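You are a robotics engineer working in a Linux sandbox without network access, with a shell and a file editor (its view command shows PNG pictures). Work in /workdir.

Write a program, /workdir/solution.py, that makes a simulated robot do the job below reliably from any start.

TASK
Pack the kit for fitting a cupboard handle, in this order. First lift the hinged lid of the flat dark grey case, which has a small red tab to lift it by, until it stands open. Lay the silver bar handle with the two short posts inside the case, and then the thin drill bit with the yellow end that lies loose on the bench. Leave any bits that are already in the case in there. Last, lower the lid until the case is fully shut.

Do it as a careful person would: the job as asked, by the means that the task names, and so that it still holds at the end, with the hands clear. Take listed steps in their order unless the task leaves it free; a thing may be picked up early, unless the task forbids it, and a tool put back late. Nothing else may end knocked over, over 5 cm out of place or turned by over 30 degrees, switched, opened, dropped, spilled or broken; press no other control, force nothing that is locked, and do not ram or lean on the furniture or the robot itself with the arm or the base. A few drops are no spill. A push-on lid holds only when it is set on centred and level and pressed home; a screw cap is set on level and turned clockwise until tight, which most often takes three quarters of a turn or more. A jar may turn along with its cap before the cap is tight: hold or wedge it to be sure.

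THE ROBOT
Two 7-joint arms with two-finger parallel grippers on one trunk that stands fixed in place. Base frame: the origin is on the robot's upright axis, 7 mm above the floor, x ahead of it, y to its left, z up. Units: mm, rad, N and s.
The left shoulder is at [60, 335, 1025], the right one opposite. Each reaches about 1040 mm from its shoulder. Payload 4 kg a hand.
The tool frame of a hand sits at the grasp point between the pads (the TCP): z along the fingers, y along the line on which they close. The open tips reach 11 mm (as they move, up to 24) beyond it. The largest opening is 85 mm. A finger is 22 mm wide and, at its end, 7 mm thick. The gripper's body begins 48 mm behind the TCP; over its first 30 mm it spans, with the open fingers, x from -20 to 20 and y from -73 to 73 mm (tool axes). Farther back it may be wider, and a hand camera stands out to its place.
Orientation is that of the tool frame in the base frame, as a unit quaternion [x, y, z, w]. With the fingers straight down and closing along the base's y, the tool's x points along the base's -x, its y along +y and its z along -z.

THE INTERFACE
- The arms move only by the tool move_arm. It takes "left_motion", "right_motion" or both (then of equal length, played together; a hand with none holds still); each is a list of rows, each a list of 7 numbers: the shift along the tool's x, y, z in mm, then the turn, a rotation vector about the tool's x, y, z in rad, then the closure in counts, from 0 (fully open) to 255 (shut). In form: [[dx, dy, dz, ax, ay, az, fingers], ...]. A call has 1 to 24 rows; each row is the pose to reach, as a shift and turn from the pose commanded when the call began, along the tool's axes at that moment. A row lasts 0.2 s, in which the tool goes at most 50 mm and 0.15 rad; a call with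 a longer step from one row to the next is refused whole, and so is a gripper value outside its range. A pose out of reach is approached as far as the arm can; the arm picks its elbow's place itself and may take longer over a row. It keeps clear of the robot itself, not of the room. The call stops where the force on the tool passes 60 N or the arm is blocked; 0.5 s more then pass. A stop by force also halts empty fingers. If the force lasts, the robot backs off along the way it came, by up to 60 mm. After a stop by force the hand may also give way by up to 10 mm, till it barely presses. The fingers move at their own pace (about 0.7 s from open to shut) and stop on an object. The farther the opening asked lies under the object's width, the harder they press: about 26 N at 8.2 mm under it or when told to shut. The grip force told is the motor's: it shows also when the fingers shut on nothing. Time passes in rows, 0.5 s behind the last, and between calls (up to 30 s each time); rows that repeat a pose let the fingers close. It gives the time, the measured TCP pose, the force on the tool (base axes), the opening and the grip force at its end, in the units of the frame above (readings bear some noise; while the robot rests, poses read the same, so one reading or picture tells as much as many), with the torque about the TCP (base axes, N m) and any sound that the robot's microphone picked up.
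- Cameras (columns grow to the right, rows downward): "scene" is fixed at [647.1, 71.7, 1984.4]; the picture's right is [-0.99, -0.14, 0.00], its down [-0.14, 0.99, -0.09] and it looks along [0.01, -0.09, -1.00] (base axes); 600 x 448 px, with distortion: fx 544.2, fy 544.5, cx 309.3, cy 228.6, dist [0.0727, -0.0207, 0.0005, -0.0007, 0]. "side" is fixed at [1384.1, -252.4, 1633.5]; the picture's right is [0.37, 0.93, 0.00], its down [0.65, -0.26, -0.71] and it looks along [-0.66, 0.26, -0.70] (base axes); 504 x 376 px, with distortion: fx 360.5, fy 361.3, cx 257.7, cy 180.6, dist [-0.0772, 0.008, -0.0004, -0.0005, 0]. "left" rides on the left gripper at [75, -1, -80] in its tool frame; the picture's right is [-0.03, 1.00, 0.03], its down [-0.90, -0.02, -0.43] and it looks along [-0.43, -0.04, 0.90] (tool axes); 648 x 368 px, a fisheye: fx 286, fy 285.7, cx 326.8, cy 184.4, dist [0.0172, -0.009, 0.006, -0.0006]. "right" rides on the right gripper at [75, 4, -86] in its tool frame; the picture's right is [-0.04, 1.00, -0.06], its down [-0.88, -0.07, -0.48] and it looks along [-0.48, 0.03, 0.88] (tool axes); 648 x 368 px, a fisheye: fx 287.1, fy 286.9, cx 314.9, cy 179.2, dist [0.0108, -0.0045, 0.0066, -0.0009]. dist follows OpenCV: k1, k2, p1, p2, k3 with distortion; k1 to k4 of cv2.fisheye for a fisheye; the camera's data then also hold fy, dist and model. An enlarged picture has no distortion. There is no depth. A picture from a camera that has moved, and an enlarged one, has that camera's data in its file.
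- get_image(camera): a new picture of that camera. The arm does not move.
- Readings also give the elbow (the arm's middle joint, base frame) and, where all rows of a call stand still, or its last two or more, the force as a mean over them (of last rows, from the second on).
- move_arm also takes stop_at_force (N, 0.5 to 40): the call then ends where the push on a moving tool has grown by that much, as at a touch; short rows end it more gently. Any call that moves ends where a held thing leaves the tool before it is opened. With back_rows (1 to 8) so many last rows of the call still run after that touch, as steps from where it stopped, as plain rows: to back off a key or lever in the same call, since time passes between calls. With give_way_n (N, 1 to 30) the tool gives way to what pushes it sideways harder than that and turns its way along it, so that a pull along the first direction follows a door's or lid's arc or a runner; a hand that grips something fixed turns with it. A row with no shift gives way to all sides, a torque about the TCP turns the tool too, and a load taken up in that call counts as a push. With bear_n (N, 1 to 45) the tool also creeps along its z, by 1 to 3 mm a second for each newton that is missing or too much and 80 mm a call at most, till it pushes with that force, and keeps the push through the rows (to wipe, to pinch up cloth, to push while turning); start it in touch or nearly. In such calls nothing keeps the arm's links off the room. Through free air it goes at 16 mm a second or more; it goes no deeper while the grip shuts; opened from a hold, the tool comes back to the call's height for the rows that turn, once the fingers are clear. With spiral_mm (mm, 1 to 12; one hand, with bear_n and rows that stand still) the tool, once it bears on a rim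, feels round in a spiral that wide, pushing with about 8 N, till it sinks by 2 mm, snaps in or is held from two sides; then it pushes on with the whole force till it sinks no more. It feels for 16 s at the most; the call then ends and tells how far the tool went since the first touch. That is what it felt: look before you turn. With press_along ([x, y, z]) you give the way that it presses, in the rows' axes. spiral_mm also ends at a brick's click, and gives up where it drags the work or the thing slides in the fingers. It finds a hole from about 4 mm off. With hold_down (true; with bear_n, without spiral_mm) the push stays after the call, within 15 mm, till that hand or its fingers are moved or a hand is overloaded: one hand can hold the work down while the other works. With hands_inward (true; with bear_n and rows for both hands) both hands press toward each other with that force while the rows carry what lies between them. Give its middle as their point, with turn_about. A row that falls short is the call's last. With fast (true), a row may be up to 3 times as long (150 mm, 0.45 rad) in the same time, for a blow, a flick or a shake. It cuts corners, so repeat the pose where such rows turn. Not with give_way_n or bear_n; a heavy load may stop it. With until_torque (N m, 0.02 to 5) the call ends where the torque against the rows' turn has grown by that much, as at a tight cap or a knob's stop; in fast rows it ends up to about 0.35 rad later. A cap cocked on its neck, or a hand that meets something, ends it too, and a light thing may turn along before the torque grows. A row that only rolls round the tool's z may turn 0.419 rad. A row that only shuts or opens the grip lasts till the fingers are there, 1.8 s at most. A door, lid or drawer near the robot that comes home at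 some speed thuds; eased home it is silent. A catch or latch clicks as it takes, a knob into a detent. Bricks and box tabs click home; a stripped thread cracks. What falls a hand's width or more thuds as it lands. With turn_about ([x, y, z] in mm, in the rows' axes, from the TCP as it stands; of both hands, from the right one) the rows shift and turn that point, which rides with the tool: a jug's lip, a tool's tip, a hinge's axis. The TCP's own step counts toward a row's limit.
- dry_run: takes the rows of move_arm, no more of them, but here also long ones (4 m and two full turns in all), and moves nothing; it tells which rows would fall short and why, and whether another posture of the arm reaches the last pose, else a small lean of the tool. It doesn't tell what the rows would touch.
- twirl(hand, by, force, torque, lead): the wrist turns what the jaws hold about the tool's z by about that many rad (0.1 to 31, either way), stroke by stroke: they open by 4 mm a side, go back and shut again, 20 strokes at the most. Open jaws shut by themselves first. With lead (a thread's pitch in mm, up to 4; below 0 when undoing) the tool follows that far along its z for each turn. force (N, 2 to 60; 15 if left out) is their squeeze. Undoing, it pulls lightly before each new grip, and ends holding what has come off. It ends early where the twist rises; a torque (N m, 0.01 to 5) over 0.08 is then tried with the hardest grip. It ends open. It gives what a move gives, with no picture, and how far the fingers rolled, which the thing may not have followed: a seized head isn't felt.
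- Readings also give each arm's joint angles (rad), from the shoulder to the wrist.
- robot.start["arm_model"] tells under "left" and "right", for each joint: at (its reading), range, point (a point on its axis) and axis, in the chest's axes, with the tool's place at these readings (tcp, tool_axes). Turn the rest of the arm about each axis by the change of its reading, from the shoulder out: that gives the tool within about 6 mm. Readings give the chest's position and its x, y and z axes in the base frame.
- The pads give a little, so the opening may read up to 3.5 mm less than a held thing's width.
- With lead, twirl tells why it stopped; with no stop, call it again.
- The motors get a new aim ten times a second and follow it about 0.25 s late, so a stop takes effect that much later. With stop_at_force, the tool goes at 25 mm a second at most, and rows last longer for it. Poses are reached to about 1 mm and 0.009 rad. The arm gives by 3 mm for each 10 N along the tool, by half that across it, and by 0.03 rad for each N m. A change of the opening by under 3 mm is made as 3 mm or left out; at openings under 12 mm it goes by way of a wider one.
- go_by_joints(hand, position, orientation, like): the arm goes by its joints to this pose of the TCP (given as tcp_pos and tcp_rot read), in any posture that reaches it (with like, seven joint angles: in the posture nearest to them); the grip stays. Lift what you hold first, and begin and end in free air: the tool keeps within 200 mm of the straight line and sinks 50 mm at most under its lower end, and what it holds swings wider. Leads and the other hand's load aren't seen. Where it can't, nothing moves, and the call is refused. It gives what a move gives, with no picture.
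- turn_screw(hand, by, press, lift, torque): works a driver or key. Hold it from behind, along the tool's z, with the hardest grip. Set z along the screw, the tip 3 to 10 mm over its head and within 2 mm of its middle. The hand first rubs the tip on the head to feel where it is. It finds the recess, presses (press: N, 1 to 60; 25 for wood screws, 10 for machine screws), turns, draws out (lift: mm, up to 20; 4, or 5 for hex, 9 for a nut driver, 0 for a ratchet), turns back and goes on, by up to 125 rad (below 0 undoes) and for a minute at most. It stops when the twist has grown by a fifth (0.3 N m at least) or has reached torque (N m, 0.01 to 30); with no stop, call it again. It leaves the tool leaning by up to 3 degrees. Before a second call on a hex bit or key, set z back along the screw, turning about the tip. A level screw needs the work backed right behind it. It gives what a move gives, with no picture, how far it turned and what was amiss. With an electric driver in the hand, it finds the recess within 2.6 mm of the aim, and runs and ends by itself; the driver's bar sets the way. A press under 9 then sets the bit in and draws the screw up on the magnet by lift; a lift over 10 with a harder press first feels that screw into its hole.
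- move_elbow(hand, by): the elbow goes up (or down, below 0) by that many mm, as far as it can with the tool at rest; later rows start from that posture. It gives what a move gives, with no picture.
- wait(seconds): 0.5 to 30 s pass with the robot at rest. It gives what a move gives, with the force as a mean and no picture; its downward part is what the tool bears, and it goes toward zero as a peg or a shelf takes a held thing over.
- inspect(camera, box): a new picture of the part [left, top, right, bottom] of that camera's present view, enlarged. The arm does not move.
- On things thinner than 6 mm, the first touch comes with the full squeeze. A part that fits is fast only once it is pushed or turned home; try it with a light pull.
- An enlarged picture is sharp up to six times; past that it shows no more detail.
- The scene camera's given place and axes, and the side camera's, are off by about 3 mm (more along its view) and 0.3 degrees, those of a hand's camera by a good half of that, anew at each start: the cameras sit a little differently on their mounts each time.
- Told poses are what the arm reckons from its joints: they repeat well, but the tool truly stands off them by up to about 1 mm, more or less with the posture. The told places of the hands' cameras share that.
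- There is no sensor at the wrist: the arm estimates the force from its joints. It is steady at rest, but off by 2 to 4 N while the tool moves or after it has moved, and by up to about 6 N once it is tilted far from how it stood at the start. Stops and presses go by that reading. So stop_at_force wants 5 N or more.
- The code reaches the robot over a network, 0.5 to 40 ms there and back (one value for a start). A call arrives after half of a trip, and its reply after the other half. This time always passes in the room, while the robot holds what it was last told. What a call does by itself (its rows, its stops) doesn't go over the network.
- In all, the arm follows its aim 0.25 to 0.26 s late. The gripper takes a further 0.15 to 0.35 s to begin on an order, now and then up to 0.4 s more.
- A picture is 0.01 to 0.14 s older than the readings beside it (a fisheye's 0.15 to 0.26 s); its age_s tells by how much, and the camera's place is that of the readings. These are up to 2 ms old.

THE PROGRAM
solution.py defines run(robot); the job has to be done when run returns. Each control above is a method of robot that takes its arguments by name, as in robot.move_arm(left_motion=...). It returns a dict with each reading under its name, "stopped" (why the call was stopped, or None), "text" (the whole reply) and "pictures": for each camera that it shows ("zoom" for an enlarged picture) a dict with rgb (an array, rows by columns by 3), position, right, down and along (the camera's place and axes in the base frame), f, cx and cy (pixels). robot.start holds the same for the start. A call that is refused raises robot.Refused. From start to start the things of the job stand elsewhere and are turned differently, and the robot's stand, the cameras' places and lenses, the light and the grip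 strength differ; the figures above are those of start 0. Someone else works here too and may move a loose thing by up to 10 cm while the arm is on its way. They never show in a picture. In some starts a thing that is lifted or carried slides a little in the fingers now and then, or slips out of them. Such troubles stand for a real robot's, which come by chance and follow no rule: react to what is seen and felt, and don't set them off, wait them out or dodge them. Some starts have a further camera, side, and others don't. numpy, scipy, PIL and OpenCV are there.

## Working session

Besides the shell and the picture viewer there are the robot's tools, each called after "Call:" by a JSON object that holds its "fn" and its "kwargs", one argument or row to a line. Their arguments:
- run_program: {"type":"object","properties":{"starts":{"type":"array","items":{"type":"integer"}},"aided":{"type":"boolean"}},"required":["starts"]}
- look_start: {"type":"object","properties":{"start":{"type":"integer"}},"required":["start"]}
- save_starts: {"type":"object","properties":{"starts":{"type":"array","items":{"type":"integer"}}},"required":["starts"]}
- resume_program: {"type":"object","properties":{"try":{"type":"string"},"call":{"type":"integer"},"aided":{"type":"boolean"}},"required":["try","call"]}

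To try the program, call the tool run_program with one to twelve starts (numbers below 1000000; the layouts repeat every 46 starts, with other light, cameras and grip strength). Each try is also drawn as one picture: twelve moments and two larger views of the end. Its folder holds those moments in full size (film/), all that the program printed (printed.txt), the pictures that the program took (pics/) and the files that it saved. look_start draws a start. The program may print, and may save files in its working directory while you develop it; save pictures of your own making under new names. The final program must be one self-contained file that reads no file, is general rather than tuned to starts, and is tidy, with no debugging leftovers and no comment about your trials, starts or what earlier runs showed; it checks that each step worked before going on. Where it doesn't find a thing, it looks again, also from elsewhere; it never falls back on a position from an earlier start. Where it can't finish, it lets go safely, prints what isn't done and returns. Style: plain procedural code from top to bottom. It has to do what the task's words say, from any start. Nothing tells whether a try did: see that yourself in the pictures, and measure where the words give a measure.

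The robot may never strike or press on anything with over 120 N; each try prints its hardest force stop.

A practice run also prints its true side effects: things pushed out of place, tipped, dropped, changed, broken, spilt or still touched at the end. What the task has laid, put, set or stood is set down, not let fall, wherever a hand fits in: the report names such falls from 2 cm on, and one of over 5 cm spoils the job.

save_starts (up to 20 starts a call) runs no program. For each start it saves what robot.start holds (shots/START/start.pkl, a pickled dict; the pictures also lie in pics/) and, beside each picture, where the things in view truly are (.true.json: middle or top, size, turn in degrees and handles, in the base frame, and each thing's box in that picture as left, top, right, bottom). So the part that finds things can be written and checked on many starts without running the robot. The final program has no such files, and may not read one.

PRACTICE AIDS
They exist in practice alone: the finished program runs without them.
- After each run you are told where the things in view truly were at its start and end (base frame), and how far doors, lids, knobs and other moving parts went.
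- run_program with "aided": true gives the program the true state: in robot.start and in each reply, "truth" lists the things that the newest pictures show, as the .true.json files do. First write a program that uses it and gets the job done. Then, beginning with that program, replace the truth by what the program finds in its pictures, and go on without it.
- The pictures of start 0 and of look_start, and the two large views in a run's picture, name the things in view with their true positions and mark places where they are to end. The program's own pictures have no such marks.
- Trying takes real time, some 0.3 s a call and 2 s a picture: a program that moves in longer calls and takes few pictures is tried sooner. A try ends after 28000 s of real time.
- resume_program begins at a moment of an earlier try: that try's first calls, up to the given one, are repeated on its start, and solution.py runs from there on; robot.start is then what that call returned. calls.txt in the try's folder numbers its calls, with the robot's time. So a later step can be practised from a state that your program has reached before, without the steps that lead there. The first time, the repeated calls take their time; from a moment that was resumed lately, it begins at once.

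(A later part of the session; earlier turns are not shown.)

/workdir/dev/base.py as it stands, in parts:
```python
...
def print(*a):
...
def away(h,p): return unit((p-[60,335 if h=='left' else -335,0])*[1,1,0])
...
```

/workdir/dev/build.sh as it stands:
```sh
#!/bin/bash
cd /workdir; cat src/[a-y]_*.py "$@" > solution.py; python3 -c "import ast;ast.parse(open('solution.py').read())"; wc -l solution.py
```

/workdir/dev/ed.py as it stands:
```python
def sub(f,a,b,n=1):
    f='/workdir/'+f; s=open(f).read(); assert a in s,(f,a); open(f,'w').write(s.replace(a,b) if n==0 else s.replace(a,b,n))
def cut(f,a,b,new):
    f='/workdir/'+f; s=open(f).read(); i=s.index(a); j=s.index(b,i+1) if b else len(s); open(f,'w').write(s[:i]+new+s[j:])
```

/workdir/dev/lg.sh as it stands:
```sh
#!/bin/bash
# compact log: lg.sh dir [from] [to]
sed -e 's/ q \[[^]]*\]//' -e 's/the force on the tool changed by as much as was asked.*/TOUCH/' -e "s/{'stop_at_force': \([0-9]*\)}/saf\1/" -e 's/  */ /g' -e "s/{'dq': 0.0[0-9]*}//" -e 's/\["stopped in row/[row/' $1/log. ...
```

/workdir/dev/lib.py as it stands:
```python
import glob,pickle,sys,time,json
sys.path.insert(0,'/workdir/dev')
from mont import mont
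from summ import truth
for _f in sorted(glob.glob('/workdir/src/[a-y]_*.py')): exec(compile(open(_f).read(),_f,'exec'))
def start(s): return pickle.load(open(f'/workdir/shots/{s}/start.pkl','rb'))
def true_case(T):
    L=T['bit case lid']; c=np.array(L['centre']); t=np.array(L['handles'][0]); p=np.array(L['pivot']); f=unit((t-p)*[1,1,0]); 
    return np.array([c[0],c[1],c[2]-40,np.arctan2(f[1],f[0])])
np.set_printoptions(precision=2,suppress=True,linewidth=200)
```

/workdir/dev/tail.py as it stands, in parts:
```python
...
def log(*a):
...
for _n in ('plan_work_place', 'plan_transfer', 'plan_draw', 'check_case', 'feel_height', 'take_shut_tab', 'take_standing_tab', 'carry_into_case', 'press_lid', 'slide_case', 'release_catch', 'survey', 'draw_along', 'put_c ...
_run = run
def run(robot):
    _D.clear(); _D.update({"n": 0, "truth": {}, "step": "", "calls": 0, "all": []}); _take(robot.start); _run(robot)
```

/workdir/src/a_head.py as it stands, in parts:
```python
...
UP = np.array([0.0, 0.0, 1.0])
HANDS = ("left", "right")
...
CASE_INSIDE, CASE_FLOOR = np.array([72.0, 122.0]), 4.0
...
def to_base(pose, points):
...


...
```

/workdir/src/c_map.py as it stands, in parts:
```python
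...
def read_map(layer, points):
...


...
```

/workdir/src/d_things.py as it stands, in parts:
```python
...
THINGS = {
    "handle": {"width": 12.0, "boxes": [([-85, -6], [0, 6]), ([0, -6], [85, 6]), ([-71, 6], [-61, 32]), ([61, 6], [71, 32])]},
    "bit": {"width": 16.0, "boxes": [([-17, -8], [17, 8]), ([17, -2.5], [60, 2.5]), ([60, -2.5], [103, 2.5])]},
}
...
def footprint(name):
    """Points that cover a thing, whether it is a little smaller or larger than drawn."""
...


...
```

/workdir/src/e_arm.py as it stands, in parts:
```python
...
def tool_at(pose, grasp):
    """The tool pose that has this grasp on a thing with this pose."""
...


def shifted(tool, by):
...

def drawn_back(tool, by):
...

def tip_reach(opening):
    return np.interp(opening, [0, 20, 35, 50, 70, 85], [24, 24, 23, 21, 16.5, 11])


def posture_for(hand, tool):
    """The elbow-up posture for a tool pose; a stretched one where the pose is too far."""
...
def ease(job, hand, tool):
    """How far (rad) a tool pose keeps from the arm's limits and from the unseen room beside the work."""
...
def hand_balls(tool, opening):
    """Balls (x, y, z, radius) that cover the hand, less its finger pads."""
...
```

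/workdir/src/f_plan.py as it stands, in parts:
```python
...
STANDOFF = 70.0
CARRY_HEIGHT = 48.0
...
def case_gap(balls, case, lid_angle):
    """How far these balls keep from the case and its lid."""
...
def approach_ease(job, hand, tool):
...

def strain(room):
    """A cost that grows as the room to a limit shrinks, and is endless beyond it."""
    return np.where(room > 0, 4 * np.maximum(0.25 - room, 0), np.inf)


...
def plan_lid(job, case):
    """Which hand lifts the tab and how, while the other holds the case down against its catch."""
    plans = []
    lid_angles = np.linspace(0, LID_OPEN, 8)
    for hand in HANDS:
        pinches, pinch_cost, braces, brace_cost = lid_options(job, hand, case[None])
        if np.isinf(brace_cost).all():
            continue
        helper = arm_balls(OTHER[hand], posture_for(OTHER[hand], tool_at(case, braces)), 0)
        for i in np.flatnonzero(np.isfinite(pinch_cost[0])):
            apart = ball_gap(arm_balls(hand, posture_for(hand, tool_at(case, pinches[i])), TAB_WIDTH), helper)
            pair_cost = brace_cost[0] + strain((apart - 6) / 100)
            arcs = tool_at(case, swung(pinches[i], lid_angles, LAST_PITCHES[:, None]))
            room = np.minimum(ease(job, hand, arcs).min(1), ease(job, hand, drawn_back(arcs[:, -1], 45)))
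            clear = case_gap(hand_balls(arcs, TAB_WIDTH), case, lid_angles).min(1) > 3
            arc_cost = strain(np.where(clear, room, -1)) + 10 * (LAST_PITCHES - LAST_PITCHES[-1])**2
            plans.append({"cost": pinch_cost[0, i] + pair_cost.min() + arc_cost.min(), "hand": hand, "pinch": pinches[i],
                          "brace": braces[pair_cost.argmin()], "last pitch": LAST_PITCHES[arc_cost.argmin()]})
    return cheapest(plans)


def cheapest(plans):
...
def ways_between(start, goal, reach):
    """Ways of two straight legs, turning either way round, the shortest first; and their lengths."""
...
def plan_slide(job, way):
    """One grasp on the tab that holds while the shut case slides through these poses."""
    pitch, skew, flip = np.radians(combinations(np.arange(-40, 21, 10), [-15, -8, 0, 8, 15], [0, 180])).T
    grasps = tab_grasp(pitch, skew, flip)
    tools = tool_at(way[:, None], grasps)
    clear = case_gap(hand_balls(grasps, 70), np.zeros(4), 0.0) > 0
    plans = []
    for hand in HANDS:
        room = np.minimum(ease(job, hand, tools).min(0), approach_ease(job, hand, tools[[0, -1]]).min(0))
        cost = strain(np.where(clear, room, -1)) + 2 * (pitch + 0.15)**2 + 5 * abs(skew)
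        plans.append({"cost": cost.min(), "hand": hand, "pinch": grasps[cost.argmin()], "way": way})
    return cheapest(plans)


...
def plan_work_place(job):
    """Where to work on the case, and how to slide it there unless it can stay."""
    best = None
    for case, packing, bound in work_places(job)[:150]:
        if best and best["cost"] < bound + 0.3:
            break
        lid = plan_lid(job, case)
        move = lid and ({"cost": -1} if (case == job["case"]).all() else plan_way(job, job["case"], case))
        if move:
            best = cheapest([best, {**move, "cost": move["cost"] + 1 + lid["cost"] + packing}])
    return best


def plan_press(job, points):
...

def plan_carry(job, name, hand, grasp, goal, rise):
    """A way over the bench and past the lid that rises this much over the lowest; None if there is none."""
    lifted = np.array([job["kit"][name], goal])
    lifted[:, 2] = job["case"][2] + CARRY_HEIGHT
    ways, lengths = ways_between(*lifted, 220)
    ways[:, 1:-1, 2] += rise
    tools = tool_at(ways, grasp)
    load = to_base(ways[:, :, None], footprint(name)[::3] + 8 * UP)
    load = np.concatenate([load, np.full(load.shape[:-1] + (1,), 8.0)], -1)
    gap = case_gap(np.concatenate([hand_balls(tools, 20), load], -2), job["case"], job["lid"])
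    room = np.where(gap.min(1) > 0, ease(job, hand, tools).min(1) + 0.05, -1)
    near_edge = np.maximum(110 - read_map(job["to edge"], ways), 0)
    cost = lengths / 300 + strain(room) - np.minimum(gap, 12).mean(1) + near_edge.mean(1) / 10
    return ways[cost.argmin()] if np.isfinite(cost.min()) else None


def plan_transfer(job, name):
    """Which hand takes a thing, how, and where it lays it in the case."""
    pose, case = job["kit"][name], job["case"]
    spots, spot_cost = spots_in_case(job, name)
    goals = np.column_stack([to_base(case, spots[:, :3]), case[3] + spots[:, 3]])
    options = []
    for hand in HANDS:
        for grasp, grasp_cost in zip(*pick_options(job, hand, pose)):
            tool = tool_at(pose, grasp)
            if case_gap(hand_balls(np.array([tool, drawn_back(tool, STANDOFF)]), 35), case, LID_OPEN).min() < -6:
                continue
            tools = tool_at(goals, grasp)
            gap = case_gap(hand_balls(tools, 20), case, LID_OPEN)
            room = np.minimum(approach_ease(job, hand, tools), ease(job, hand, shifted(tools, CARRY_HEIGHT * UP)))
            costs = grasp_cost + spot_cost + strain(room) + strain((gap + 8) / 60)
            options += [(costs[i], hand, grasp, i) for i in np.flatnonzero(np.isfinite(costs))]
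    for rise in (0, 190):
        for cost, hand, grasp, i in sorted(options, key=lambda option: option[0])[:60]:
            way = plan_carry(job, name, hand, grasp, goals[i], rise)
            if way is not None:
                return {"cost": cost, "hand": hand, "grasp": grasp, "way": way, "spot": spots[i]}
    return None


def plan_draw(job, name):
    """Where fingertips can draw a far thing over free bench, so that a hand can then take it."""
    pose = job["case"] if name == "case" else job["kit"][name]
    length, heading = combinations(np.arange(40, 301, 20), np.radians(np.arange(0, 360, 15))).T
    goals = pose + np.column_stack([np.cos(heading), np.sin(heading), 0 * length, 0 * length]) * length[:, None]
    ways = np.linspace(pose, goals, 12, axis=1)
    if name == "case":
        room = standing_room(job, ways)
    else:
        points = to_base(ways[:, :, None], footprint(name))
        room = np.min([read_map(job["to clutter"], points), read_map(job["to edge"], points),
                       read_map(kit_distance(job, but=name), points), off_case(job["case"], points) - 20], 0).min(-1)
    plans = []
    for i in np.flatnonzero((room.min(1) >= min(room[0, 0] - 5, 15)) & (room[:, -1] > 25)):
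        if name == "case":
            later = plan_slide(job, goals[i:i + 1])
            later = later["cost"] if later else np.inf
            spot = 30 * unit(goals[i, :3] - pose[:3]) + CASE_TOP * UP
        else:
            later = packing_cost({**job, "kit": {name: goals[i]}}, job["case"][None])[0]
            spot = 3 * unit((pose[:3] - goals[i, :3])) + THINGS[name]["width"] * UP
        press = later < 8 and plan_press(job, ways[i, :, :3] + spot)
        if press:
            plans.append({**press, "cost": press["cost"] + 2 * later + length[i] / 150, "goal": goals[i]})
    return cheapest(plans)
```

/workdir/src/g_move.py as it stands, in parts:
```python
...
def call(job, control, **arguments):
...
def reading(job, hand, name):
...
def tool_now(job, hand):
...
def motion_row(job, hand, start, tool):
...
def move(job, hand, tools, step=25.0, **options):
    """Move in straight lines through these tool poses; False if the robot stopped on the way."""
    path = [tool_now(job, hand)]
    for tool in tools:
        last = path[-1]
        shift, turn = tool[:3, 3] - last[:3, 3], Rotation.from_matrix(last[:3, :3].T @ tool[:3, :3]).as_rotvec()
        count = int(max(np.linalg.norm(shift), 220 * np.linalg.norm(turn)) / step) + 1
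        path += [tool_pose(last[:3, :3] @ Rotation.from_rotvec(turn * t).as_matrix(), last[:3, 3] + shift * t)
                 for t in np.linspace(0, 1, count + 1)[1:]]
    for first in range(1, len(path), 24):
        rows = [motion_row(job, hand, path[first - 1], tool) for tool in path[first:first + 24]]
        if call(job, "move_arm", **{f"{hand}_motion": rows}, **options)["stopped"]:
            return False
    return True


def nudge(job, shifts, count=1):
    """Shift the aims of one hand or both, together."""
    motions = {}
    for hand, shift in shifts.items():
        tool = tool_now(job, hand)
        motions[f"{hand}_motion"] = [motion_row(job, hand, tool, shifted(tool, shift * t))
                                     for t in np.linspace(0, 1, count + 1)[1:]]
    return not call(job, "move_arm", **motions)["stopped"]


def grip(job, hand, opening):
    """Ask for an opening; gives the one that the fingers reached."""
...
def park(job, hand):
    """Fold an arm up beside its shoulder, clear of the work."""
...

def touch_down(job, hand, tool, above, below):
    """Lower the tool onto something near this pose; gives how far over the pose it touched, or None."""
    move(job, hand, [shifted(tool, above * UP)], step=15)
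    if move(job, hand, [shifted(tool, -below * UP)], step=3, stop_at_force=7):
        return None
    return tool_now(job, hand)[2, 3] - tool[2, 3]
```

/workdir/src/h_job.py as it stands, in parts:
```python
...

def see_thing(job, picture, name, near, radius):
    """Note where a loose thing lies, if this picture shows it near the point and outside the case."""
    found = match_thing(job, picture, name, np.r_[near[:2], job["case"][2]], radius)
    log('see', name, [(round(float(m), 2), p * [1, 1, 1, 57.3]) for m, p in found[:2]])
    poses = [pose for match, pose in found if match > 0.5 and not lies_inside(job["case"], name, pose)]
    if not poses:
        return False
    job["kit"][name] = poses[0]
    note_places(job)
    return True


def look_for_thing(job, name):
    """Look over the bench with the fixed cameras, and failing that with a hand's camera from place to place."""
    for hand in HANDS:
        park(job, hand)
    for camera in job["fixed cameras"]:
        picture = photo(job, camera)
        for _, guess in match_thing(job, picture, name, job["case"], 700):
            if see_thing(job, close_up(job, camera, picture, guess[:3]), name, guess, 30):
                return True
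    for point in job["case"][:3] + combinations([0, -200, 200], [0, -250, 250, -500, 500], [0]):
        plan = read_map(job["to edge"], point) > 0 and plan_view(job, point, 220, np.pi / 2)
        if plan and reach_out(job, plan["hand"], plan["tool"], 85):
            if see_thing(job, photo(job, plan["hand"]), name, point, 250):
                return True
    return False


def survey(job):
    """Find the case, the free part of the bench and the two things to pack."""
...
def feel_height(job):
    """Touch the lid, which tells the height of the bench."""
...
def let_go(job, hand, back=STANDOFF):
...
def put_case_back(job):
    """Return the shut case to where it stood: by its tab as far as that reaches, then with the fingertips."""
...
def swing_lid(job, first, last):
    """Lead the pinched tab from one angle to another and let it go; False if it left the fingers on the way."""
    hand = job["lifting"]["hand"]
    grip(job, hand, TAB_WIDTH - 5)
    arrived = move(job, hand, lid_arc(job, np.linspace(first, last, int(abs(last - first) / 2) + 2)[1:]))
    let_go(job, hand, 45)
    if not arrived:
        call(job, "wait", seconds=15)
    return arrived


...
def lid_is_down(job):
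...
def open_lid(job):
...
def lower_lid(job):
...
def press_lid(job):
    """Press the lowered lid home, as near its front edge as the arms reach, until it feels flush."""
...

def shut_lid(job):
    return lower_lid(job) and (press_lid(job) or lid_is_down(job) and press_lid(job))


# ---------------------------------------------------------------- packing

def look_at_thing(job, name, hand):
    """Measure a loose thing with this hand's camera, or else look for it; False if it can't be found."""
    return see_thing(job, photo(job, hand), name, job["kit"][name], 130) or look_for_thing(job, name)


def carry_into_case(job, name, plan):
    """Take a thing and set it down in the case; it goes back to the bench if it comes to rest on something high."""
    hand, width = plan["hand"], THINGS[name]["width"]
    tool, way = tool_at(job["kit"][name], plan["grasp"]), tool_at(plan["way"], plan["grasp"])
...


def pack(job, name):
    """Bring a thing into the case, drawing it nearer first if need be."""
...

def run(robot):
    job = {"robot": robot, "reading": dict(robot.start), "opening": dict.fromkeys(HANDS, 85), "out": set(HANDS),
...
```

```bash
cd /workdir; ls runs/022_start24; W=330 dev/lg.sh runs/022_start24 86 101
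```

```text
calls.txt
film
film.png
log.txt
maps.pkl
pics
printed.txt
solution.py
view01.pkl
view02.pkl
view03.pkl
view04.pkl
view05.pkl
view06.pkl
view07.pkl
view08.pkl
view09.pkl
view10.pkl
view100.pkl
view101.pkl
view102.pkl
view103.pkl
view104.pkl
view105.pkl
view106.pkl
view107.pkl
view108.pkl
view109.pkl
view11.pkl
view110.pkl
view111.pkl
view112.pkl
view113.pkl
view114.pkl
view115.pkl
view116.pkl
view117.pkl
view118.pkl
view119.pkl
view12.pkl
view120.pkl
view121.pkl
view122.pkl
view123.pkl
view124.pkl
view125.pkl
view126.pkl
view127.pkl
view128.pkl
view129.pkl
view13.pkl
view130.pkl
view131.pkl
view132.pkl
view133.pkl
view134.pkl
view135.pkl
view136.pkl
view137.pkl
view138.pkl
view139.pkl
view14.pkl
view140.pkl
view141.pkl
view142.pkl
view143.pkl
view144.pkl
view145.pkl
view146.pkl
view147.pkl
view148.pkl
view149.pkl
view15.pkl
view150.pkl
view151.pkl
view152.pkl
view153.pkl
view154.pkl
view155.pkl
view156.pkl
view157.pkl
view158.pkl
view159.pkl
view16.pkl
view160.pkl
view161.pkl
view162.pkl
view163.pkl
view164.pkl
view165.pkl
view166.pkl
view167.pkl
view168.pkl
view169.pkl
view17.pkl
view170.pkl
view171.pkl
view172.pkl
view173.pkl
view174.pkl
view175.pkl
view176.pkl
view177.pkl
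view178.pkl
view179.pkl
view18.pkl
view180.pkl
view181.pkl
view182.pkl
view183.pkl
view184.pkl
view185.pkl
view186.pkl
view187.pkl
view188.pkl
view189.pkl
view19.pkl
view190.pkl
view191.pkl
view192.pkl
view193.pkl
view194.pkl
view195.pkl
view196.pkl
view197.pkl
view198.pkl
view199.pkl
view20.pkl
view200.pkl
view201.pkl
view202.pkl
view203.pkl
view204.pkl
view205.pkl
view206.pkl
view207.pkl
view208.pkl
view209.pkl
view21.pkl
view210.pkl
view211.pkl
view212.pkl
view213.pkl
view214.pkl
view215.pkl
view216.pkl
view217.pkl
view218.pkl
view219.pkl
view22.pkl
view220.pkl
view221.pkl
view222.pkl
view23.pkl
view24.pkl
view25.pkl
view26.pkl
view27.pkl
view28.pkl
view29.pkl
view30.pkl
view31.pkl
view32.pkl
view33.pkl
view34.pkl
view35.pkl
view36.pkl
view37.pkl
view38.pkl
view39.pkl
view40.pkl
view41.pkl
view42.pkl
view43.pkl
view44.pkl
view45.pkl
view46.pkl
view47.pkl
view48.pkl
view49.pkl
view50.pkl
view51.pkl
view52.pkl
view53.pkl
view54.pkl
view55.pkl
view56.pkl
view57.pkl
view58.pkl
view59.pkl
view60.pkl
view61.pkl
view62.pkl
view63.pkl
view64.pkl
view65.pkl
view66.pkl
view67.pkl
view68.pkl
view69.pkl
view70.pkl
view71.pkl
view72.pkl
view73.pkl
view74.pkl
view75.pkl
view76.pkl
view77.pkl
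view78.pkl
view79.pkl
view80.pkl
view81.pkl
view82.pkl
view83.pkl
view84.pkl
view85.pkl
view86.pkl
view87.pkl
view88.pkl
view89.pkl
view90.pkl
view91.pkl
view92.pkl
view93.pkl
view94.pkl
view95.pkl
view96.pkl
view97.pkl
view98.pkl
view99.pkl
 52 move r n24 t108 [ 453.3 -437.6 1040.3] F [-1.9 3.8 0.7] w 50.0 19.6 
 53 move r n24 t114 [ 419.9 -565.8 1081.1] F [ 0.3 -0.4 8.5] w 50.0 19.9 
 54 move r n1 t115 [ 420. -565.5 1081.1] F [-0.3 -0.1 -1.4] w 68.0 0.1 
 55 move r n3 t116 [ 413.7 -589.3 1113. ] F [-0.4 0.4 0.8] w 68.0 0.1 
 PIC 10 right T case [ 446. -469. 850. 75.] lid 99.3 H [ 497.4 -940.5 850. -36. ] B [ 393. -759.5 850. 178. ]
lid seen 100 0.835447
 57 go_b r n0 t118 [ 400.5 -574.8 1176.8] F [-1.4 -0.9 -0.6] w 68.0 0.0  
 58 go_b r n0 t120 [ 455.3 -437.9 1019.5] F [0.2 0.6 0.9] w 68.0 0.0  
 59 move r n1 t122 [ 455.3 -438. 1019.6] F [0.2 0.6 0.9] w 85.1 0.0 
 PIC 11 right T case [ 446. -469. 850. 75.] lid 99.3 H [ 497.4 -940.5 850. -36. ] B [ 393. -759.5 850. 178. ]
match [0.9 0. ]
look_into_case [] -> case [ 444.5 -470.3 849.5 74.7] real 315
=== STEP handle
plan_transfer ['handle'] {'cost': 3.45, 'hand': 'right', 'grasp': [0.34, 0.0, -0.94], 'way': array([ 469.5, -424.3, 897.5, 524.7]), 'spot': array([ 51., -12., 4., 90.])} 1.0s
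 61 go_b r n0 t124 [ 432.4 -433.9 1160.8] F [ 0.9 -0.4 -0.1] w 85.1 0.1  
 62 go_b r n0 t128 [ 479.8 -920.7 1049.8] F [ 0.1 1.5 -0.4] w 85.1 0.0  
```

```bash
cd /workdir; grep -n "STEP bit" runs/022_start24/log.txt; sed -n '/STEP bit/,$p' runs/022_start24/log.txt | head -26 | cut -c1-520; df -h /workdir | tail -1; du -sh runs
```

```text
126:=== STEP bit
=== STEP bit
plan_transfer ['bit'] {'cost': 1.63, 'hand': 'right', 'grasp': [-0.17, 0.0, -0.98], 'way': array([ 350.6, -448. ,  897.5,  -15.2]), 'spot': array([ -3.,  96.,   4., 270.])} 0.2s
  81 go_b r n0 t162 [ 449.8 -442.8 1081.1] F [ 1.   0.5 -2. ] w 85.1 0.1 q [-0.3  0.1 -0.   1.6 -0.   1.2  1.6] {'dq': 0.01} 
  82 go_b r n0 t165 [ 356.6 -712.2 1256.6] F [ 0.7  0.5 -0.4] w 85.1 0.0 q [-0.9 -0.1 -0.1  1.5  0.2  1.   2.1] {'dq': 0.07} 
  83 go_b r n0 t167 [ 381.4 -750.9  943.5] F [-0.6 -0.1  0.3] w 85.1 0.1 q [-1.   0.5 -0.1  1.5  0.2  1.   2. ] {'dq': 0.07} 
  PIC 15 right T case [ 446. -469.  850.   75.] lid 99.3 H [ 469.4 -424.4  854.   165. ] B [ 393.  -759.5  850.   178. ]
see bit [(0.82, array([ 393.1, -758.9,  849.5,  177.3])), (0.35, array([ 304.7, -754.7,  849.5,  357.4]))]
  85 move r n1 t170 [ 381.5 -750.8  943.7] F [-0.5 -0.1  0.5] w 40.1 0.1 q [-1.   0.5 -0.1  1.5  0.2  1.   2. ]  
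  86 move r n4 t171 [ 391.4 -758.6  895.3] F [0.6 1.6 0.4] w 40.1 0.1 q [-1.   0.6 -0.   1.5  0.2  0.9  2.1]  
  87 move r n5 t172 [ 391.5 -759.   876.2] F [-1.   0.5  1. ] w 40.1 0.0 q [-1.   0.6 -0.   1.5  0.2  0.9  2. ] {'stop_at_force': 8} 
  88 move r n1 t174 [ 391.5 -759.   876.3] F [-1.   0.6  1.2] w 16.0 20.6 q [-1.   0.6 -0.   1.5  0.2  0.9  2. ]  
  89 move r n4 t175 [ 391.3 -759.2  923.1] F [-0.1  1.   0.5] w 16.0 20.6 q [-1.   0.6 -0.1  1.5  0.2  1.   2.1]  
  90 move r n24 t180 [ 170.6 -495.5  923.1] F [ 1.5 -0.1  0.6] w 16.0 20.9 q [-1.1 -0.2 -0.1  2.5  0.2  0.8  1.9]  
  91 move r n24 t186 [ 283.5 -465.1  922.4] F [ 0.1 -0.5 -0.6] w 16.0 20.8 q [-2.9 -1.5  0.6  2.2  0.9  2.   3.1]  ['right hand out of reach, approached as far as the arm can: row 23 (row 23: joint 6, 7 at its end (1 is at the shoulder); short by 5.0 mm and 0.07 rad)']
  92 move r n12 t186 [ 282.7 -464.5  922.2] F [ 0.5 -0.5 -0.4] w 16.0 20.9 q [-2.9 -1.5  0.6  2.2  0.9  2.   3.1]  ['right hand out of reach, approached as far as the arm can: row 1 (row 1: joint 6, 7 at its end (1 is at the shoulder); short by 6.0 mm and 0.087 rad)']
  PIC 16 right T case [ 446. -469.  850.   75.] lid 99.3 H [ 469.4 -424.4  854.   165. ] B [ 282.6 -466.1  886.    57. ]
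  94 move r n19 t187 [ 282.3 -465.6  923. ] F [ 0.5 -0.5 -0.9] w 16.0 20.7 q [-2.9 -1.5  0.6  2.2  0.9  2.   3.1]  ['right hand out of reach, approached as far as the arm can: row 1 (row 1: joint 6, 7 at its end (1 is at the shoulder); short by 5.0 mm and 0.052 rad)']
  95 move r n24 t188 [ 280.8 -465.4  922.6] F [ 1.5  0.8 -0.3] w 16.0 21.2 q [-2.9 -1.5  0.6  2.2  0.9  2.   3.1] {'stop_at_force': 7} ['right hand out of reach, approached as far as the arm can: row 2 (row 2: joint 6, 7 at its end (1 is at the shoulder); short by 3.0 mm and 0.017 rad)']
  96 move r n24 t189 [ 279.3 -466.   921.4] F [0.7 0.8 0. ] w 16.0 20.8 q [-2.9 -1.5  0.7  2.2  0.9  2.   3.1] {'stop_at_force': 7} ['right hand out of reach, approached as far as the arm can: row 3 (row 3: joint 6, 7 at its end (1 is at the shoulder); short by 4.0 mm and 0.035 rad)']
  97 move r n24 t190 [ 277.1 -465.2  921.2] F [0.8 1.4 0.5] w 16.0 20.4 q [-2.9 -1.5  0.6  2.2  0.9  2.   3.1] {'stop_at_force': 7} ['right hand out of reach, approached as far as the arm can: row 3 (row 3: joint 6, 7 at its end (1 is at the shoulder); short by 4.0 mm and 0.035 rad)']
  98 move r n21 t191 [ 274.6 -465.1  920.3] F [0.7 0.3 0.4] w 16.0 21.0 q [-2.9 -1.5  0.6  2.2  0.9  2.   3.1] {'stop_at_force': 7} ['right hand out of reach, approached as far as the arm can: row 3 (row 3: joint 6, 7 at its end (1 is at the shoulder); short by 4.0 mm and 0.035 rad)']
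laid 0 [0.7 0.3 0.4]
  99 move r n1 t192 [ 274.5 -465.1  920.1] F [ 0.9 -0.1  0.5] w 23.9 0.1 q [-2.9 -1.5  0.6  2.2  0.9  2.   3.1]  
  100 move r n6 t193 [ 274.7 -463.7  932.3] F [-0.1 -0.1 -0.5] w 23.9 0.1 q [-2.9 -1.5  0.6  2.2  0.8  2.1  3.1]  ['right hand out of reach, approached as far as the arm can: row 2 (row 2: joint 6, 7 at its end (1 is at the shoulder); short by 11.0 mm and 0.0 rad)', 'heard: thud, thud']
  101 move r n1 t195 [ 274.7 -463.7  932.2] F [-0.1 -0.1 -0.5] w 84.7 0.0 q [-2.9 -1.5  0.6  2.2  0.8  2.1  3.1]  
carry_into_case ['bit'] -> True case [ 444.1 -470.3  849.5   74.8] real 482
/dev/vda        252G  2.9G   79G   4% /
1.3G	runs
```

```bash
cd /workdir; cp -r src src_022; cd dev; cat > e1.py <<'EOF'
from ed import *
sub('src/f_plan.py','''def strain(room):''','''def way_ease(job, hand, tools):
    """The least ease along ways of tool poses; below 0 where a joint would have to pass through its end."""
    jumps = abs(np.diff(posture_for(hand, tools), axis=-2)).max((-1, -2), initial=0)
    return np.where(jumps < 1, ease(job, hand, tools).min(-1), -1)


def strain(room):''')
sub('src/f_plan.py','np.minimum(ease(job, hand, arcs).min(1), ease','np.minimum(way_ease(job, hand, arcs), ease')
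sub('src/f_plan.py','''    tools = tool_at(way[:, None], grasps)
    clear''','''    tools = tool_at(way, grasps[:, None])
    clear''')
sub('src/f_plan.py','np.minimum(ease(job, hand, tools).min(0), approach_ease(job, hand, tools[[0, -1]]).min(0))','np.minimum(way_ease(job, hand, tools), approach_ease(job, hand, tools[:, [0, -1]]).min(1))')
cut('src/f_plan.py','def plan_carry','def plan_transfer','''def plan_carry(job, name, hand, grasp, goal, rise):
    """A way that keeps over the bench and clear of the lid, this much over the lowest one that clears the rim."""
    lifted = np.array([job["kit"][name], goal])
    lifted[:, 2] = job["case"][2] + CARRY_HEIGHT
    ways, lengths = ways_between(*lifted, 220)
    ways[:, 1:-1, 2] += rise
    tools = tool_at(ways, grasp)
    load = to_base(ways[:, :, None], footprint(name)[::3] + 8 * UP)
    load = np.concatenate([load, np.full(load.shape[:-1] + (1,), 8.0)], -1)
    gap = case_gap(np.concatenate([hand_balls(tools, 20), load], -2), job["case"], job["lid"])
    room = np.where(gap.min(1) > 0, way_ease(job, hand, tools) + 0.05, -1)
    near_edge = np.maximum(110 - read_map(job["to edge"], ways), 0)
    cost = lengths / 500 + rise / 20 + strain(room) + (np.maximum(12 - gap, 0) + near_edge / 10).mean(1)
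    return {"cost": cost.min(), "hand": hand, "grasp": grasp, "way": ways[cost.argmin()]}


''')
cut('src/f_plan.py','    for rise in (0, 190):','def plan_draw','''    best = None
    for rise in (0, 190):
        for cost, hand, grasp, i in sorted(options, key=lambda option: option[0])[:60]:
            if best and best["cost"] < cost + rise / 20 + 1.5:
                break
            plan = plan_carry(job, name, hand, grasp, goals[i], rise)
            best = cheapest([best, {**plan, "cost": cost + plan["cost"], "spot": spots[i]}])
    return best


''')
sub('src/g_move.py','''False if the robot stopped on the way."""''','''False if the robot stopped or fell short on the way."""''')
cut('src/g_move.py','    for first in range(1, len(path), 24):','def nudge','''    for first in range(1, len(path), 24):
        stage = path[first:first + 24]
        rows = [motion_row(job, hand, path[first - 1], tool) for tool in stage]
        stopped = call(job, "move_arm", **{f"{hand}_motion": rows}, **options)["stopped"]
        if stopped or tool_distance(tool_now(job, hand), stage[-1]) > 25:
            return False
    return True


''')
sub('src/e_arm.py','def tip_reach(','''def tool_distance(a, b):
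    return np.linalg.norm((a - b)[..., :3, :] * [100, 100, 100, 1], axis=(-1, -2))


def tip_reach(''')
EOF
python3 e1.py; cat t.py
```

```text
from pj import *
import multiprocessing as mp
v=pickle.load(open('/workdir/runs/018_start17/view11.pkl','rb')); C0=case_contents(v['picture'],fit_case([v['picture']],v['case'],LID_OPEN,(10,5,1.5)))
def one(s):
    job,d=mkjob(s); out=[s,job['case'][:2].astype(int).tolist(),int(np.degrees(job['case'][3]))]
    job['kit']['handle'][:3]=to_base(job['kit']['handle'],[0,-13,0]); job['kit']['bit'][:3]=to_base(job['kit']['bit'],[-43,0,0])
    job.update({'catch force':22,'lid':0.0,'blocked spots':[],'contents':C0}); p=plan_work_place(job)
    if not p:
        q=plan_draw(job,'case')
        if q: job['case']=q['goal']; out.append('DRAW'); p=plan_work_place(job)
    if not p: return out+['None']
    c=p['way'][-1] if 'way' in p else job['case']; l=plan_lid(job,c)
    out.append('| %s %d,%d,%d c%.1f %s %.0fN'%('mv' if 'way' in p else '--',c[0],c[1],np.degrees(wrap(c[3])),p['cost'],l['hand'][0],spare_lift(l['hand'],tool_at(c,l['pinch']))))
    job['case']=c; job['lid']=LID_OPEN
    for name in ('handle','bit'):
        out.append('|')
        for k in range(3):
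            t=plan_transfer(job,name)
            if t: break
            q=plan_draw(job,name)
            if not q: break
            out.append('draw%d'%np.linalg.norm((q['goal']-job['kit'][name])[:2])); job['kit'][name]=q['goal']
        if not t: out.append('NONE'); break
        out.append('%s %d,%d,%d c%.1f%s'%(t['hand'][0],*t['spot'][:2],np.degrees(t['spot'][3])+.1,t['cost'],' HIGH' if t['way'][3,2]>c[2]+100 else ''))
        cells=np.dstack([*np.indices(C0.shape)*FINE_CELL-CASE_INSIDE[:,None,None],0*C0])
        job['contents']=np.maximum(C0,ndimage.gaussian_filter(1.0*(off_parts(name,to_own(t['spot'],cells)).min(0)<1),0.7)); del job['kit'][name]
    return out
with mp.Pool(2) as P:
    for o in P.imap(one,list(map(int,sys.argv[1:])) or range(46)): print(*o)
```

```bash
cd /workdir; for s in 17 30 38 85; do grep -B2 -A2 "held thing left" runs/022_start$s/log.txt | sed -e 's/ q \[[^]]*\]//' | cut -c1-230; echo; done
```

```text
  70 move r n4 t171 [ 702.8 -250.2  915.1] F [0.7 1.2 0.1] w 11.6 39.9  
  71 move r n24 t177 [ 650.8 -111.1  914.2] F [ 0.4 -0.5  0.3] w 11.6 39.8  
  72 move r n24 t181 [600.8  -1.6 913.3] F [-0.3 -0.7  0.1] w 0.0 30.0  ['stopped in row 21 (right hand): the held thing left the tool; the commanded pose is now the measured one']
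  73 move r n1 t182 [600.8  -1.5 913.4] F [-0.5  0.2  0. ] w 20.1 0.1  
  74 move r n6 t184 [592.    8.  982.5] F [1.1 1.1 0.1] w 20.1 0.1  

  67 move r n5 t151 [ 636.9 -315.8  871.1] F [-2.1 -2.  -1.9] w 36.1 0.1 {'stop_at_force': 8} 
  68 move r n1 t152 [ 637.2 -315.9  872.2] F [-1.2 -0.4 -3.7] w 12.9 41.1  
  69 move r n4 t154 [ 636.3 -315.1  916.4] F [-0.4 -3.9 -0.5] w 0.0 32.5  ['stopped in row 4 (right hand): the held thing left the tool; the commanded pose is now the measured one']
  70 move r n1 t155 [ 636.1 -315.1  916.5] F [-0.8 -3.2 -1.5] w 19.9 0.0  
  71 move r n6 t157 [ 636.4 -315.5  986.8] F [ 0.5 -3.4 -3.9] w 19.9 0.0  

  71 move r n1 t155 [ 729.2 -128.3  878.1] F [-1.2 -0.5  1.6] w 11.5 37.6  
  72 move r n4 t156 [ 729.8 -126.2  923.8] F [-1.2  0.2 -1.3] w 5.7 1.6  
  73 move r n24 t156 [ 729.9 -126.3  924. ] F [-1.3 -1.   0.3] w 0.0 29.8  ['stopped in row 1 (right hand): the held thing left the tool; the commanded pose is now the measured one']
  74 move r n1 t158 [ 729.9 -126.   924.1] F [-1.8 -0.6  0. ] w 19.9 0.1  
  75 move r n6 t159 [ 720.7 -124.   993.9] F [-0.9 -0.1 -1.1] w 19.9 0.0  

  47 move r n1 t92 [534.4 138.4 878.4] F [  4.9 -16.7  10.7] w 0.0 13.5  
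lift 6.1 push 15.5 [ 0.1 -5.4  9.1] [0.5 6.5 1.5] [  4.5 -15.8   6.3]
  48 move l n1 t93 [533.6 133.8 925.5] F [0.4 1.1 3.7] w 16.5 2.5  ['stopped in row 1 (left hand): the held thing left the tool; the commanded pose is now the measured one']
  48 move r n1 t93 [526.6 147.6 872.6] F [ 2.6 -1.6  3.4] w 0.0 19.2  ['stopped in row 1 (left hand): the held thing left the tool; the commanded pose is now the measured one']
release_catch ['left'] -> False case [540.6 242.9 849.8 -93.5] real 224
  49 move r n10 t96 [531.3  86.  915.5] F [ 1.2 -1.4  0.3] w 0.0 20.0  
```

```bash
cd /workdir; dev/build.sh dev/tail.py; cd dev; head -30 pj.py; time python3 t.py
```

```text
1465 solution.py
from lib import *
import lib
lib.CARRY_HEIGHT=48.
def mkjob(s):
    d=start(s); T=truth(s); case=true_case(T); P=d['pictures']
    top,free=bare_bench([P[c] for c in ('scene','left','right')],case)
    job={'case':case,'kit':{}}
    pts=map_points(case[2]); kit=np.full(MAP_SHAPE,999.)
    for n,k in (('bar handle','handle'),('drill bit','bit')):
        t=T[n]; p=np.array([*t['centre'][:2],case[2],np.radians(t['yaw'])]); job['kit'][k]=p
        h=np.array(t['size'][:2])/2
        kit=np.minimum(kit,box_distance(to_own(p,pts)[...,:2],-h,h))
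    job['to kit']=np.maximum(kit,0)
    job['to clutter']=ndimage.distance_transform_edt(~(top&~free&(kit>25)))*CELL
    job['to edge']=ndimage.distance_transform_edt(ndimage.binary_dilation(top,iterations=6))*CELL
    job['sector']={h:max((1 if h=='left' else -1)*np.arctan2(p[1]-SHOULDER[h][1],p[0]-60) for p in [d[h+'_tcp_pos'],pts[top][np.linalg.norm(pts[top]-SHOULDER[h],axis=1).argmin()],case,*job['kit'].values()]) for h in HANDS}
    return job,d
if __name__=='__main__':
  for s in range(46):
    job,d=mkjob(s); out=[]
    q=np.array(d['left_joint angles'])*JOINT_SIGNS['left']; q2=np.array(d['right_joint angles'])*JOINT_SIGNS['right']
    if s<2: print(arm_places('left',q)[2],d['left_tcp_pos'],arm_places('right',q2)[2],d['right_tcp_pos'],q2,posture_for('right',arm_places('right',q2)[2]))
    for bm in (0,20,40):
        lib.BRACE_MAX=bm
        p=plan_lid(job,job['case']); out.append(p and (p['hand'],round(float(p['cost']),1)))
    p=plan_slide(job,job['case'][None])
    print(s,job['case'][:2],int(np.degrees(job['case'][3])),out,'pack',packing_cost(job,job['case'][None]),'hold',p and (p['hand'],round(float(p['cost']),1)),[[ (lambda c:round(float(c.min()),1) if len(c) else None)(pick_options(job,h,k)[1]) for h in HANDS] for k in job['kit'].values()])
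0 [854, 122] -141 | mv 590,122,-93 c15.1 l 20N | draw300 r 51,-8,90 c4.5 | r 21,92,255 c3.8
1 [698, 96] 0 | mv 554,216,-84 c3.7 l 27N | l 51,-8,90 c3.9 | l -3,96,270 c3.0
2 [770, 91] -68 | mv 530,67,-104 c6.5 l 23N | r 51,-8,90 c6.7 | r -3,96,270 c1.7
3 [673, 110] 141 | mv 553,230,-86 c12.1 l 28N | draw100 r 51,-8,90 c3.8 | l -3,96,270 c2.4
4 [747, 216] -87 | mv 531,168,-63 c4.8 l 27N | l 51,-8,90 c3.9 | l -3,96,270 c2.2
5 [806, 60] -178 | mv 542,108,-94 c4.9 l 24N | r 51,-8,90 c3.9 | r -3,96,270 c2.0
6 [647, 54] -21 | mv 599,102,-81 c6.8 l 19N | r 51,-8,90 c6.0 | r -3,96,270 c2.6
7 [577, 354] 115 | mv 577,234,-88 c5.9 l 25N | r 51,-8,90 c4.2 | l -3,96,270 c1.9
8 [658, 216] 43 | mv 562,216,-88 c5.0 l 26N | l 51,-8,90 c3.3 | l -3,96,270 c1.9
9 [589, 168] 24 | mv 517,144,-59 c11.3 l 30N | draw140 r 51,-8,90 c3.9 | l -3,96,270 c2.2
10 [716, 255] 163 | mv 548,183,-100 c4.9 l 27N | r 51,-8,90 c4.3 | l -3,96,270 c1.8
11 [900, 217] -177 | mv 564,121,-93 c14.4 l 23N | draw80 l 51,-8,90 c4.7 | r -3,96,270 c2.2
12 [857, 186] -20 | mv 593,162,-68 c13.9 l 22N | draw180 r 51,-8,90 c4.2 | l -3,96,270 c2.3
13 [856, -9] 171 | mv 520,135,-92 c5.7 l 28N | r 51,-8,90 c4.2 | l -3,96,270 c1.9
14 [875, 324] -98 DRAW | mv 552,269,-98 c11.8 l 29N | draw220 l 51,-8,90 c4.6 | l -3,96,270 c1.6
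15 [718, 166] -110 | mv 598,70,-86 c6.8 l 18N | draw80 r 51,-8,90 c3.9 | l -3,96,270 c3.0
16 [770, 127] -113 | mv 554,127,-101 c5.0 l 24N | l 51,-8,90 c4.9 | r -3,96,270 c2.8
17 [619, 82] -104 | mv 571,106,-92 c4.2 l 22N | r 51,-8,90 c4.1 | l -3,96,270 c2.6
18 [734, 269] -66 | mv 542,221,-90 c4.2 l 29N | r 51,-8,90 c4.2 | l -3,96,270 c2.0
19 [780, 218] -169 | mv 516,122,-97 c4.7 l 28N | r 51,-8,90 c4.0 | l -3,96,270 c1.9
20 [600, 361] 10 | mv 552,265,-73 c4.8 l 29N | r 51,-8,90 c3.8 | l -3,96,270 c2.1
21 [657, 136] 9 | mv 585,112,-86 c6.0 l 21N | r 51,-8,90 c4.2 | l -3,96,270 c1.9
22 [779, 170] -174 | mv 539,146,-90 c4.5 l 26N | r 51,-8,90 c3.7 | r -3,96,270 c2.7
23 [756, 226] 157 | mv 516,202,-94 c4.5 l 32N | r 51,-8,90 c4.2 | l -3,96,270 c1.9
24 [663, -699] 159 | mv 399,-507,63 c8.6 r 53N | r 51,-8,90 c5.0 | r -3,96,270 c12.0 HIGH
25 [543, 354] -178 | mv 543,330,-94 c11.9 l 31N | draw200 l 51,-8,90 c3.7 | l -3,96,270 c1.7
26 [551, 269] 89 | mv 527,101,-54 c13.7 l 22N | draw120 r 51,-8,90 c3.6 | l -3,96,270 c2.3
27 [870, 118] 14 DRAW | mv 523,111,-69 c4.4 l 27N | r 51,-8,90 c3.5 | l -3,96,270 c2.2
28 [771, 306] 77 | mv 579,186,-90 c14.8 l 23N | draw79 l 51,-8,90 c5.2 | l -3,96,270 c2.9
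29 [664, 275] -158 | mv 544,227,-98 c4.4 l 30N | r 51,-8,90 c4.4 | l -3,96,270 c1.8
30 [755, 169] 156 | mv 563,-95,84 c7.7 r 22N | r 51,-8,90 c14.1 HIGH | l -3,96,270 c1.9
31 [847, 133] 14 | mv 535,133,-93 c6.6 l 26N | r 51,-8,90 c3.9 | l -3,96,270 c1.9
32 [735, 94] -100 | mv 543,190,-88 c3.6 l 28N | r 51,-8,90 c3.9 | l -3,96,270 c2.0
33 [778, 185] -165 | mv 562,185,-93 c5.1 l 25N | r 51,-8,90 c4.1 | l -3,96,270 c2.1
34 [815, 216] 42 | mv 575,120,-101 c8.3 l 21N | r 51,-8,90 c5.7 | r -3,96,270 c2.7
35 [847, 276] -169 | mv 559,204,-97 c5.2 l 27N | r 51,-8,90 c3.7 | l -3,96,270 c2.3
36 [630, 143] 77 | mv 534,95,-66 c4.8 l 25N | r 51,-8,90 c3.5 | l -3,96,270 c1.8
37 [597, -21] 117 | mv 597,147,-98 c6.6 l 20N | r 51,-8,90 c3.8 | r -3,96,270 c3.0
38 [775, 171] 66 | mv 583,171,-77 c7.9 l 23N | r 51,-8,90 c4.6 | l 9,92,285 c4.0
39 [540, 408] -105 | mv 540,216,-93 c3.8 l 30N | l 51,-8,90 c4.4 | l -3,96,270 c2.7
40 [510, 839] 69 DRAW None
41 [733, 97] 0 | mv 565,97,-96 c5.7 l 22N | r 51,-8,90 c3.6 | r -3,96,270 c1.9
42 [822, 1] -39 | mv 582,73,-75 c7.5 l 19N | r 51,-8,90 c3.6 | r -3,96,270 c2.6
43 [901, 109] -50 DRAW | mv 603,117,-86 c16.1 l 19N | draw80 r 51,-8,90 c4.4 | l -3,96,270 c1.7
44 [592, 284] -81 | mv 544,212,-93 c4.6 l 29N | l 51,-8,90 c5.6 | l -3,96,270 c2.6
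45 [602, 388] -154 | mv 602,220,-70 c5.8 l 22N | r 51,-8,90 c5.9 | l -3,96,270 c2.1
real	2m0.302s
user	3m53.073s
sys	0m3.578s
```

```bash
cd /workdir/dev; cat > e2.py <<'EOF'
from ed import *
sub('src/f_plan.py','def plan_carry(job, name, hand, grasp, goal, rise):','def plan_carry(job, name, hand, grasp, goal, detour, rise):')
sub('src/f_plan.py','ways_between(*lifted, 220)','ways_between(*lifted, detour)')
sub('src/f_plan.py','for rise in (0, 190):','for detour, rise in ((200, 0), (400, 0), (200, 190)):')
sub('src/f_plan.py','cost + rise / 20 + 1.5:','cost + detour / 130 + rise / 20:')
sub('src/f_plan.py','goals[i], rise)','goals[i], detour, rise)')
sub('src/f_plan.py','''    near_edge = np.maximum(110 - read_map(job["to edge"], ways), 0)
''','''    hazard = np.maximum(110 - read_map(job["to edge"], ways), 0) + np.maximum(50 - read_map(job["to clutter"], ways), 0)
''')
sub('src/f_plan.py','near_edge / 10','hazard / 10')
sub('src/f_plan.py','keeps over the bench and clear','keeps over the free bench and clear')
EOF
python3 e2.py; ./build.sh dev/tail.py; time python3 t.py 24 30 17 2
```

```text
1465 solution.py
24 [663, -699] 159 | mv 399,-507,63 c8.6 r 53N | r 51,-8,90 c5.1 | r -3,96,270 c4.9
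30 [755, 169] 156 | mv 563,-95,84 c7.7 r 22N | r 51,-8,90 c14.1 HIGH | l -3,96,270 c1.9
17 [619, 82] -104 | mv 571,106,-92 c4.2 l 22N | r 51,-8,90 c4.1 | l -3,96,270 c2.6
2 [770, 91] -68 | mv 530,67,-104 c6.5 l 23N | r 51,-8,90 c6.7 | r -3,96,270 c1.7
real	0m12.213s
user	0m22.193s
sys	0m0.474s
```

```bash
cd /workdir/dev; cat > e3.py <<'EOF'
from ed import *
cut('src/g_move.py','def touch_down',None,'''def touch_down(job, hand, tool, above, below):
    """Lower the tool onto something near this pose; gives how far over the pose it touched, or None."""
    if not move(job, hand, [shifted(tool, above * UP)], step=15):
        return None
    move(job, hand, [shifted(tool, -below * UP)], step=3, stop_at_force=7)
    return tool_now(job, hand)[2, 3] - tool[2, 3] if job["reading"]["stopped"] else None
''')
cut('src/h_job.py','def carry_into_case','def pack(','''def take_thing(job, name, hand, tool):
    """Come down astride a thing and shut the fingers; False unless they then hold something of its width."""
    width = THINGS[name]["width"]
    grip(job, hand, width + 24)
    touch_down(job, hand, tool, 40, -1)
    return tool_distance(tool_now(job, hand), tool) < 9 and width - 5 < grip(job, hand, 0) < width + 8


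def carry_into_case(job, name, plan):
    """Take a thing and set it down in the case; it goes back to the bench if it doesn't come down far enough."""
    hand, width = plan["hand"], THINGS[name]["width"]
    tool, way = tool_at(job["kit"][name], plan["grasp"]), tool_at(plan["way"], plan["grasp"])
    way[0] = shifted(tool, CARRY_HEIGHT * UP)
    down = shifted(way[-1], (CASE_FLOOR - CARRY_HEIGHT) * UP)
    taken = take_thing(job, name, hand, tool)
    if taken and move(job, hand, way[:1], step=12) and move(job, hand, way[1:]):
        touch_down(job, hand, down, CARRY_HEIGHT - CASE_FLOOR, 3)
        log('laid', tool_now(job, hand)[2, 3] - down[2, 3], tool_distance(tool_now(job, hand), down), reading(job, hand, "force"))
    held = taken and reading(job, hand, "opening") > width - 5
    laid = held and tool_distance(tool_now(job, hand), down) < min(width - 1 + 3 * len(job["blocked spots"]), 18)
    if held and not laid:
        job["blocked spots"].append(plan["spot"])
        move(job, hand, way[tool_distance(way, tool_now(job, hand)).argmin()::-1], step=15)
        touch_down(job, hand, tool, 25, 3)
    grip(job, hand, max(reading(job, hand, "opening"), width) + 8)
    left_at = tool_now(job, hand) @ np.linalg.inv(plan["grasp"])
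    job["kit"][name] = np.r_[left_at[:2, 3], job["case"][2], np.arctan2(left_at[1, 0], left_at[0, 0])]
    move(job, hand, [drawn_back(tool_now(job, hand), STANDOFF)], step=12)
    grip(job, hand, 85)
    return laid


''')
cut('src/h_job.py','def run(robot)',None,'''# ---------------------------------------------------------------- the job

def take_steps(job):
    """Take the steps in their order; where one fails, gives what isn't done."""
    if not survey(job):
        return "the case, the handle or the bit wasn't found, so nothing is packed"
    if not (feel_height(job) and open_lid(job)):
        return "the lid isn't open, and nothing is packed"
    if not pack(job, "handle"):
        return "the handle and the bit aren't in the case, and the lid is still open"
    if not pack(job, "bit"):
        return "the bit isn't in the case, and the lid is still open"
    if not lower_lid(job):
        return "the lid is still open"
    if not (press_lid(job) or lid_is_down(job) and press_lid(job)):
        return "the lid isn't fully shut"
    if not put_case_back(job):
        return "the packed case isn't back at its place"
    return None if press_lid(job) else "the lid isn't fully shut"


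def clear_hands(job):
    """Set down whatever a hand may still hold, and fold both arms away."""
    for hand in HANDS:
        if reading(job, hand, "opening") > job["opening"][hand] + 3:
            touch_down(job, hand, tool_now(job, hand), 0, 250)
            let_go(job, hand)
        park(job, hand)


def run(robot):
    job = {"robot": robot, "reading": dict(robot.start), "opening": dict.fromkeys(HANDS, 85), "out": set(HANDS),
           "fixed cameras": [camera for camera in ("scene", "side") if camera in robot.start["pictures"]],
           "lid": 0.0, "kit": {}, "rest": {}, "sector": {}, "stops": [], "catch force": 22.0}
    try:
        undone = take_steps(job)
    except robot.Refused as refusal:
        undone = f"the kit isn't packed and shut, since the robot refused a move ({refusal})"
    print(f"Not done: {undone}." if undone else "The handle and the bit are in the case, and the lid is shut.")
    clear_hands(job)
''')
cut('src/h_job.py','def shut_lid','# ---------------------------------------------------------------- packing','')
sub('src/h_job.py','int(abs(last - first) / 2) + 2','int(abs(last - first) / 1.33) + 2')
sub('src/h_job.py','def see_thing(job, picture, name, near, radius):','def see_thing(job, picture, name, near, radius, least_match):')
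sub('src/h_job.py','if match > 0.5 and not','if match > least_match and not')
sub('src/h_job.py','name, guess, 30):','name, guess, 30, 0.6):')
sub('src/h_job.py','name, point, 250):','name, point, 250, 0.68):')
sub('src/h_job.py','job["kit"][name], 130)','job["kit"][name], 130, 0.5)',0)
sub('dev/tail.py','_run = run\n','''def _step(name, label):
    f = globals()[name]
    def g(job, *a):
        log('=== STEP', label or a[0]); return f(job, *a)
    globals()[name] = g
for _n, _l in (('survey', 'survey'), ('feel_height', 'feel'), ('open_lid', 'open'), ('pack', ''), ('lower_lid', 'shut'), ('put_case_back', 'back')): _step(_n, _l)
_run = run
''')
EOF
python3 e3.py; ./build.sh dev/tail.py; cd ..; grep -h "^see" runs/02[0-2]_*/log.txt | sed -e 's/array([^)]*)//g' | awk '{print $2,$3,$5}' | tr -d '[(,' | sort | awk '{k=$1" "int($2*20)/20; c[k]++} END{for(k in c) print k,c[k]}' | sort | tr '\n' ';'
```

```text
1497 solution.py
bit 0.2 21;bit 0.25 21;bit 0.3 20;bit 0.35 23;bit 0.4 48;bit 0.45 23;bit 0.5 4;bit 0.55 13;bit 0.6 5;bit 0.7 1;bit 0.75 4;bit 0.8 8;bit 0.85 11;bit 0.9 10;handle 0.5 2;handle 0.55 3;handle 0.6 1;handle 0.65 5;handle 0.7 6;handle 0.75 7;handle 0.8 6;handle 0.85 16;handle 0.9 6;
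```

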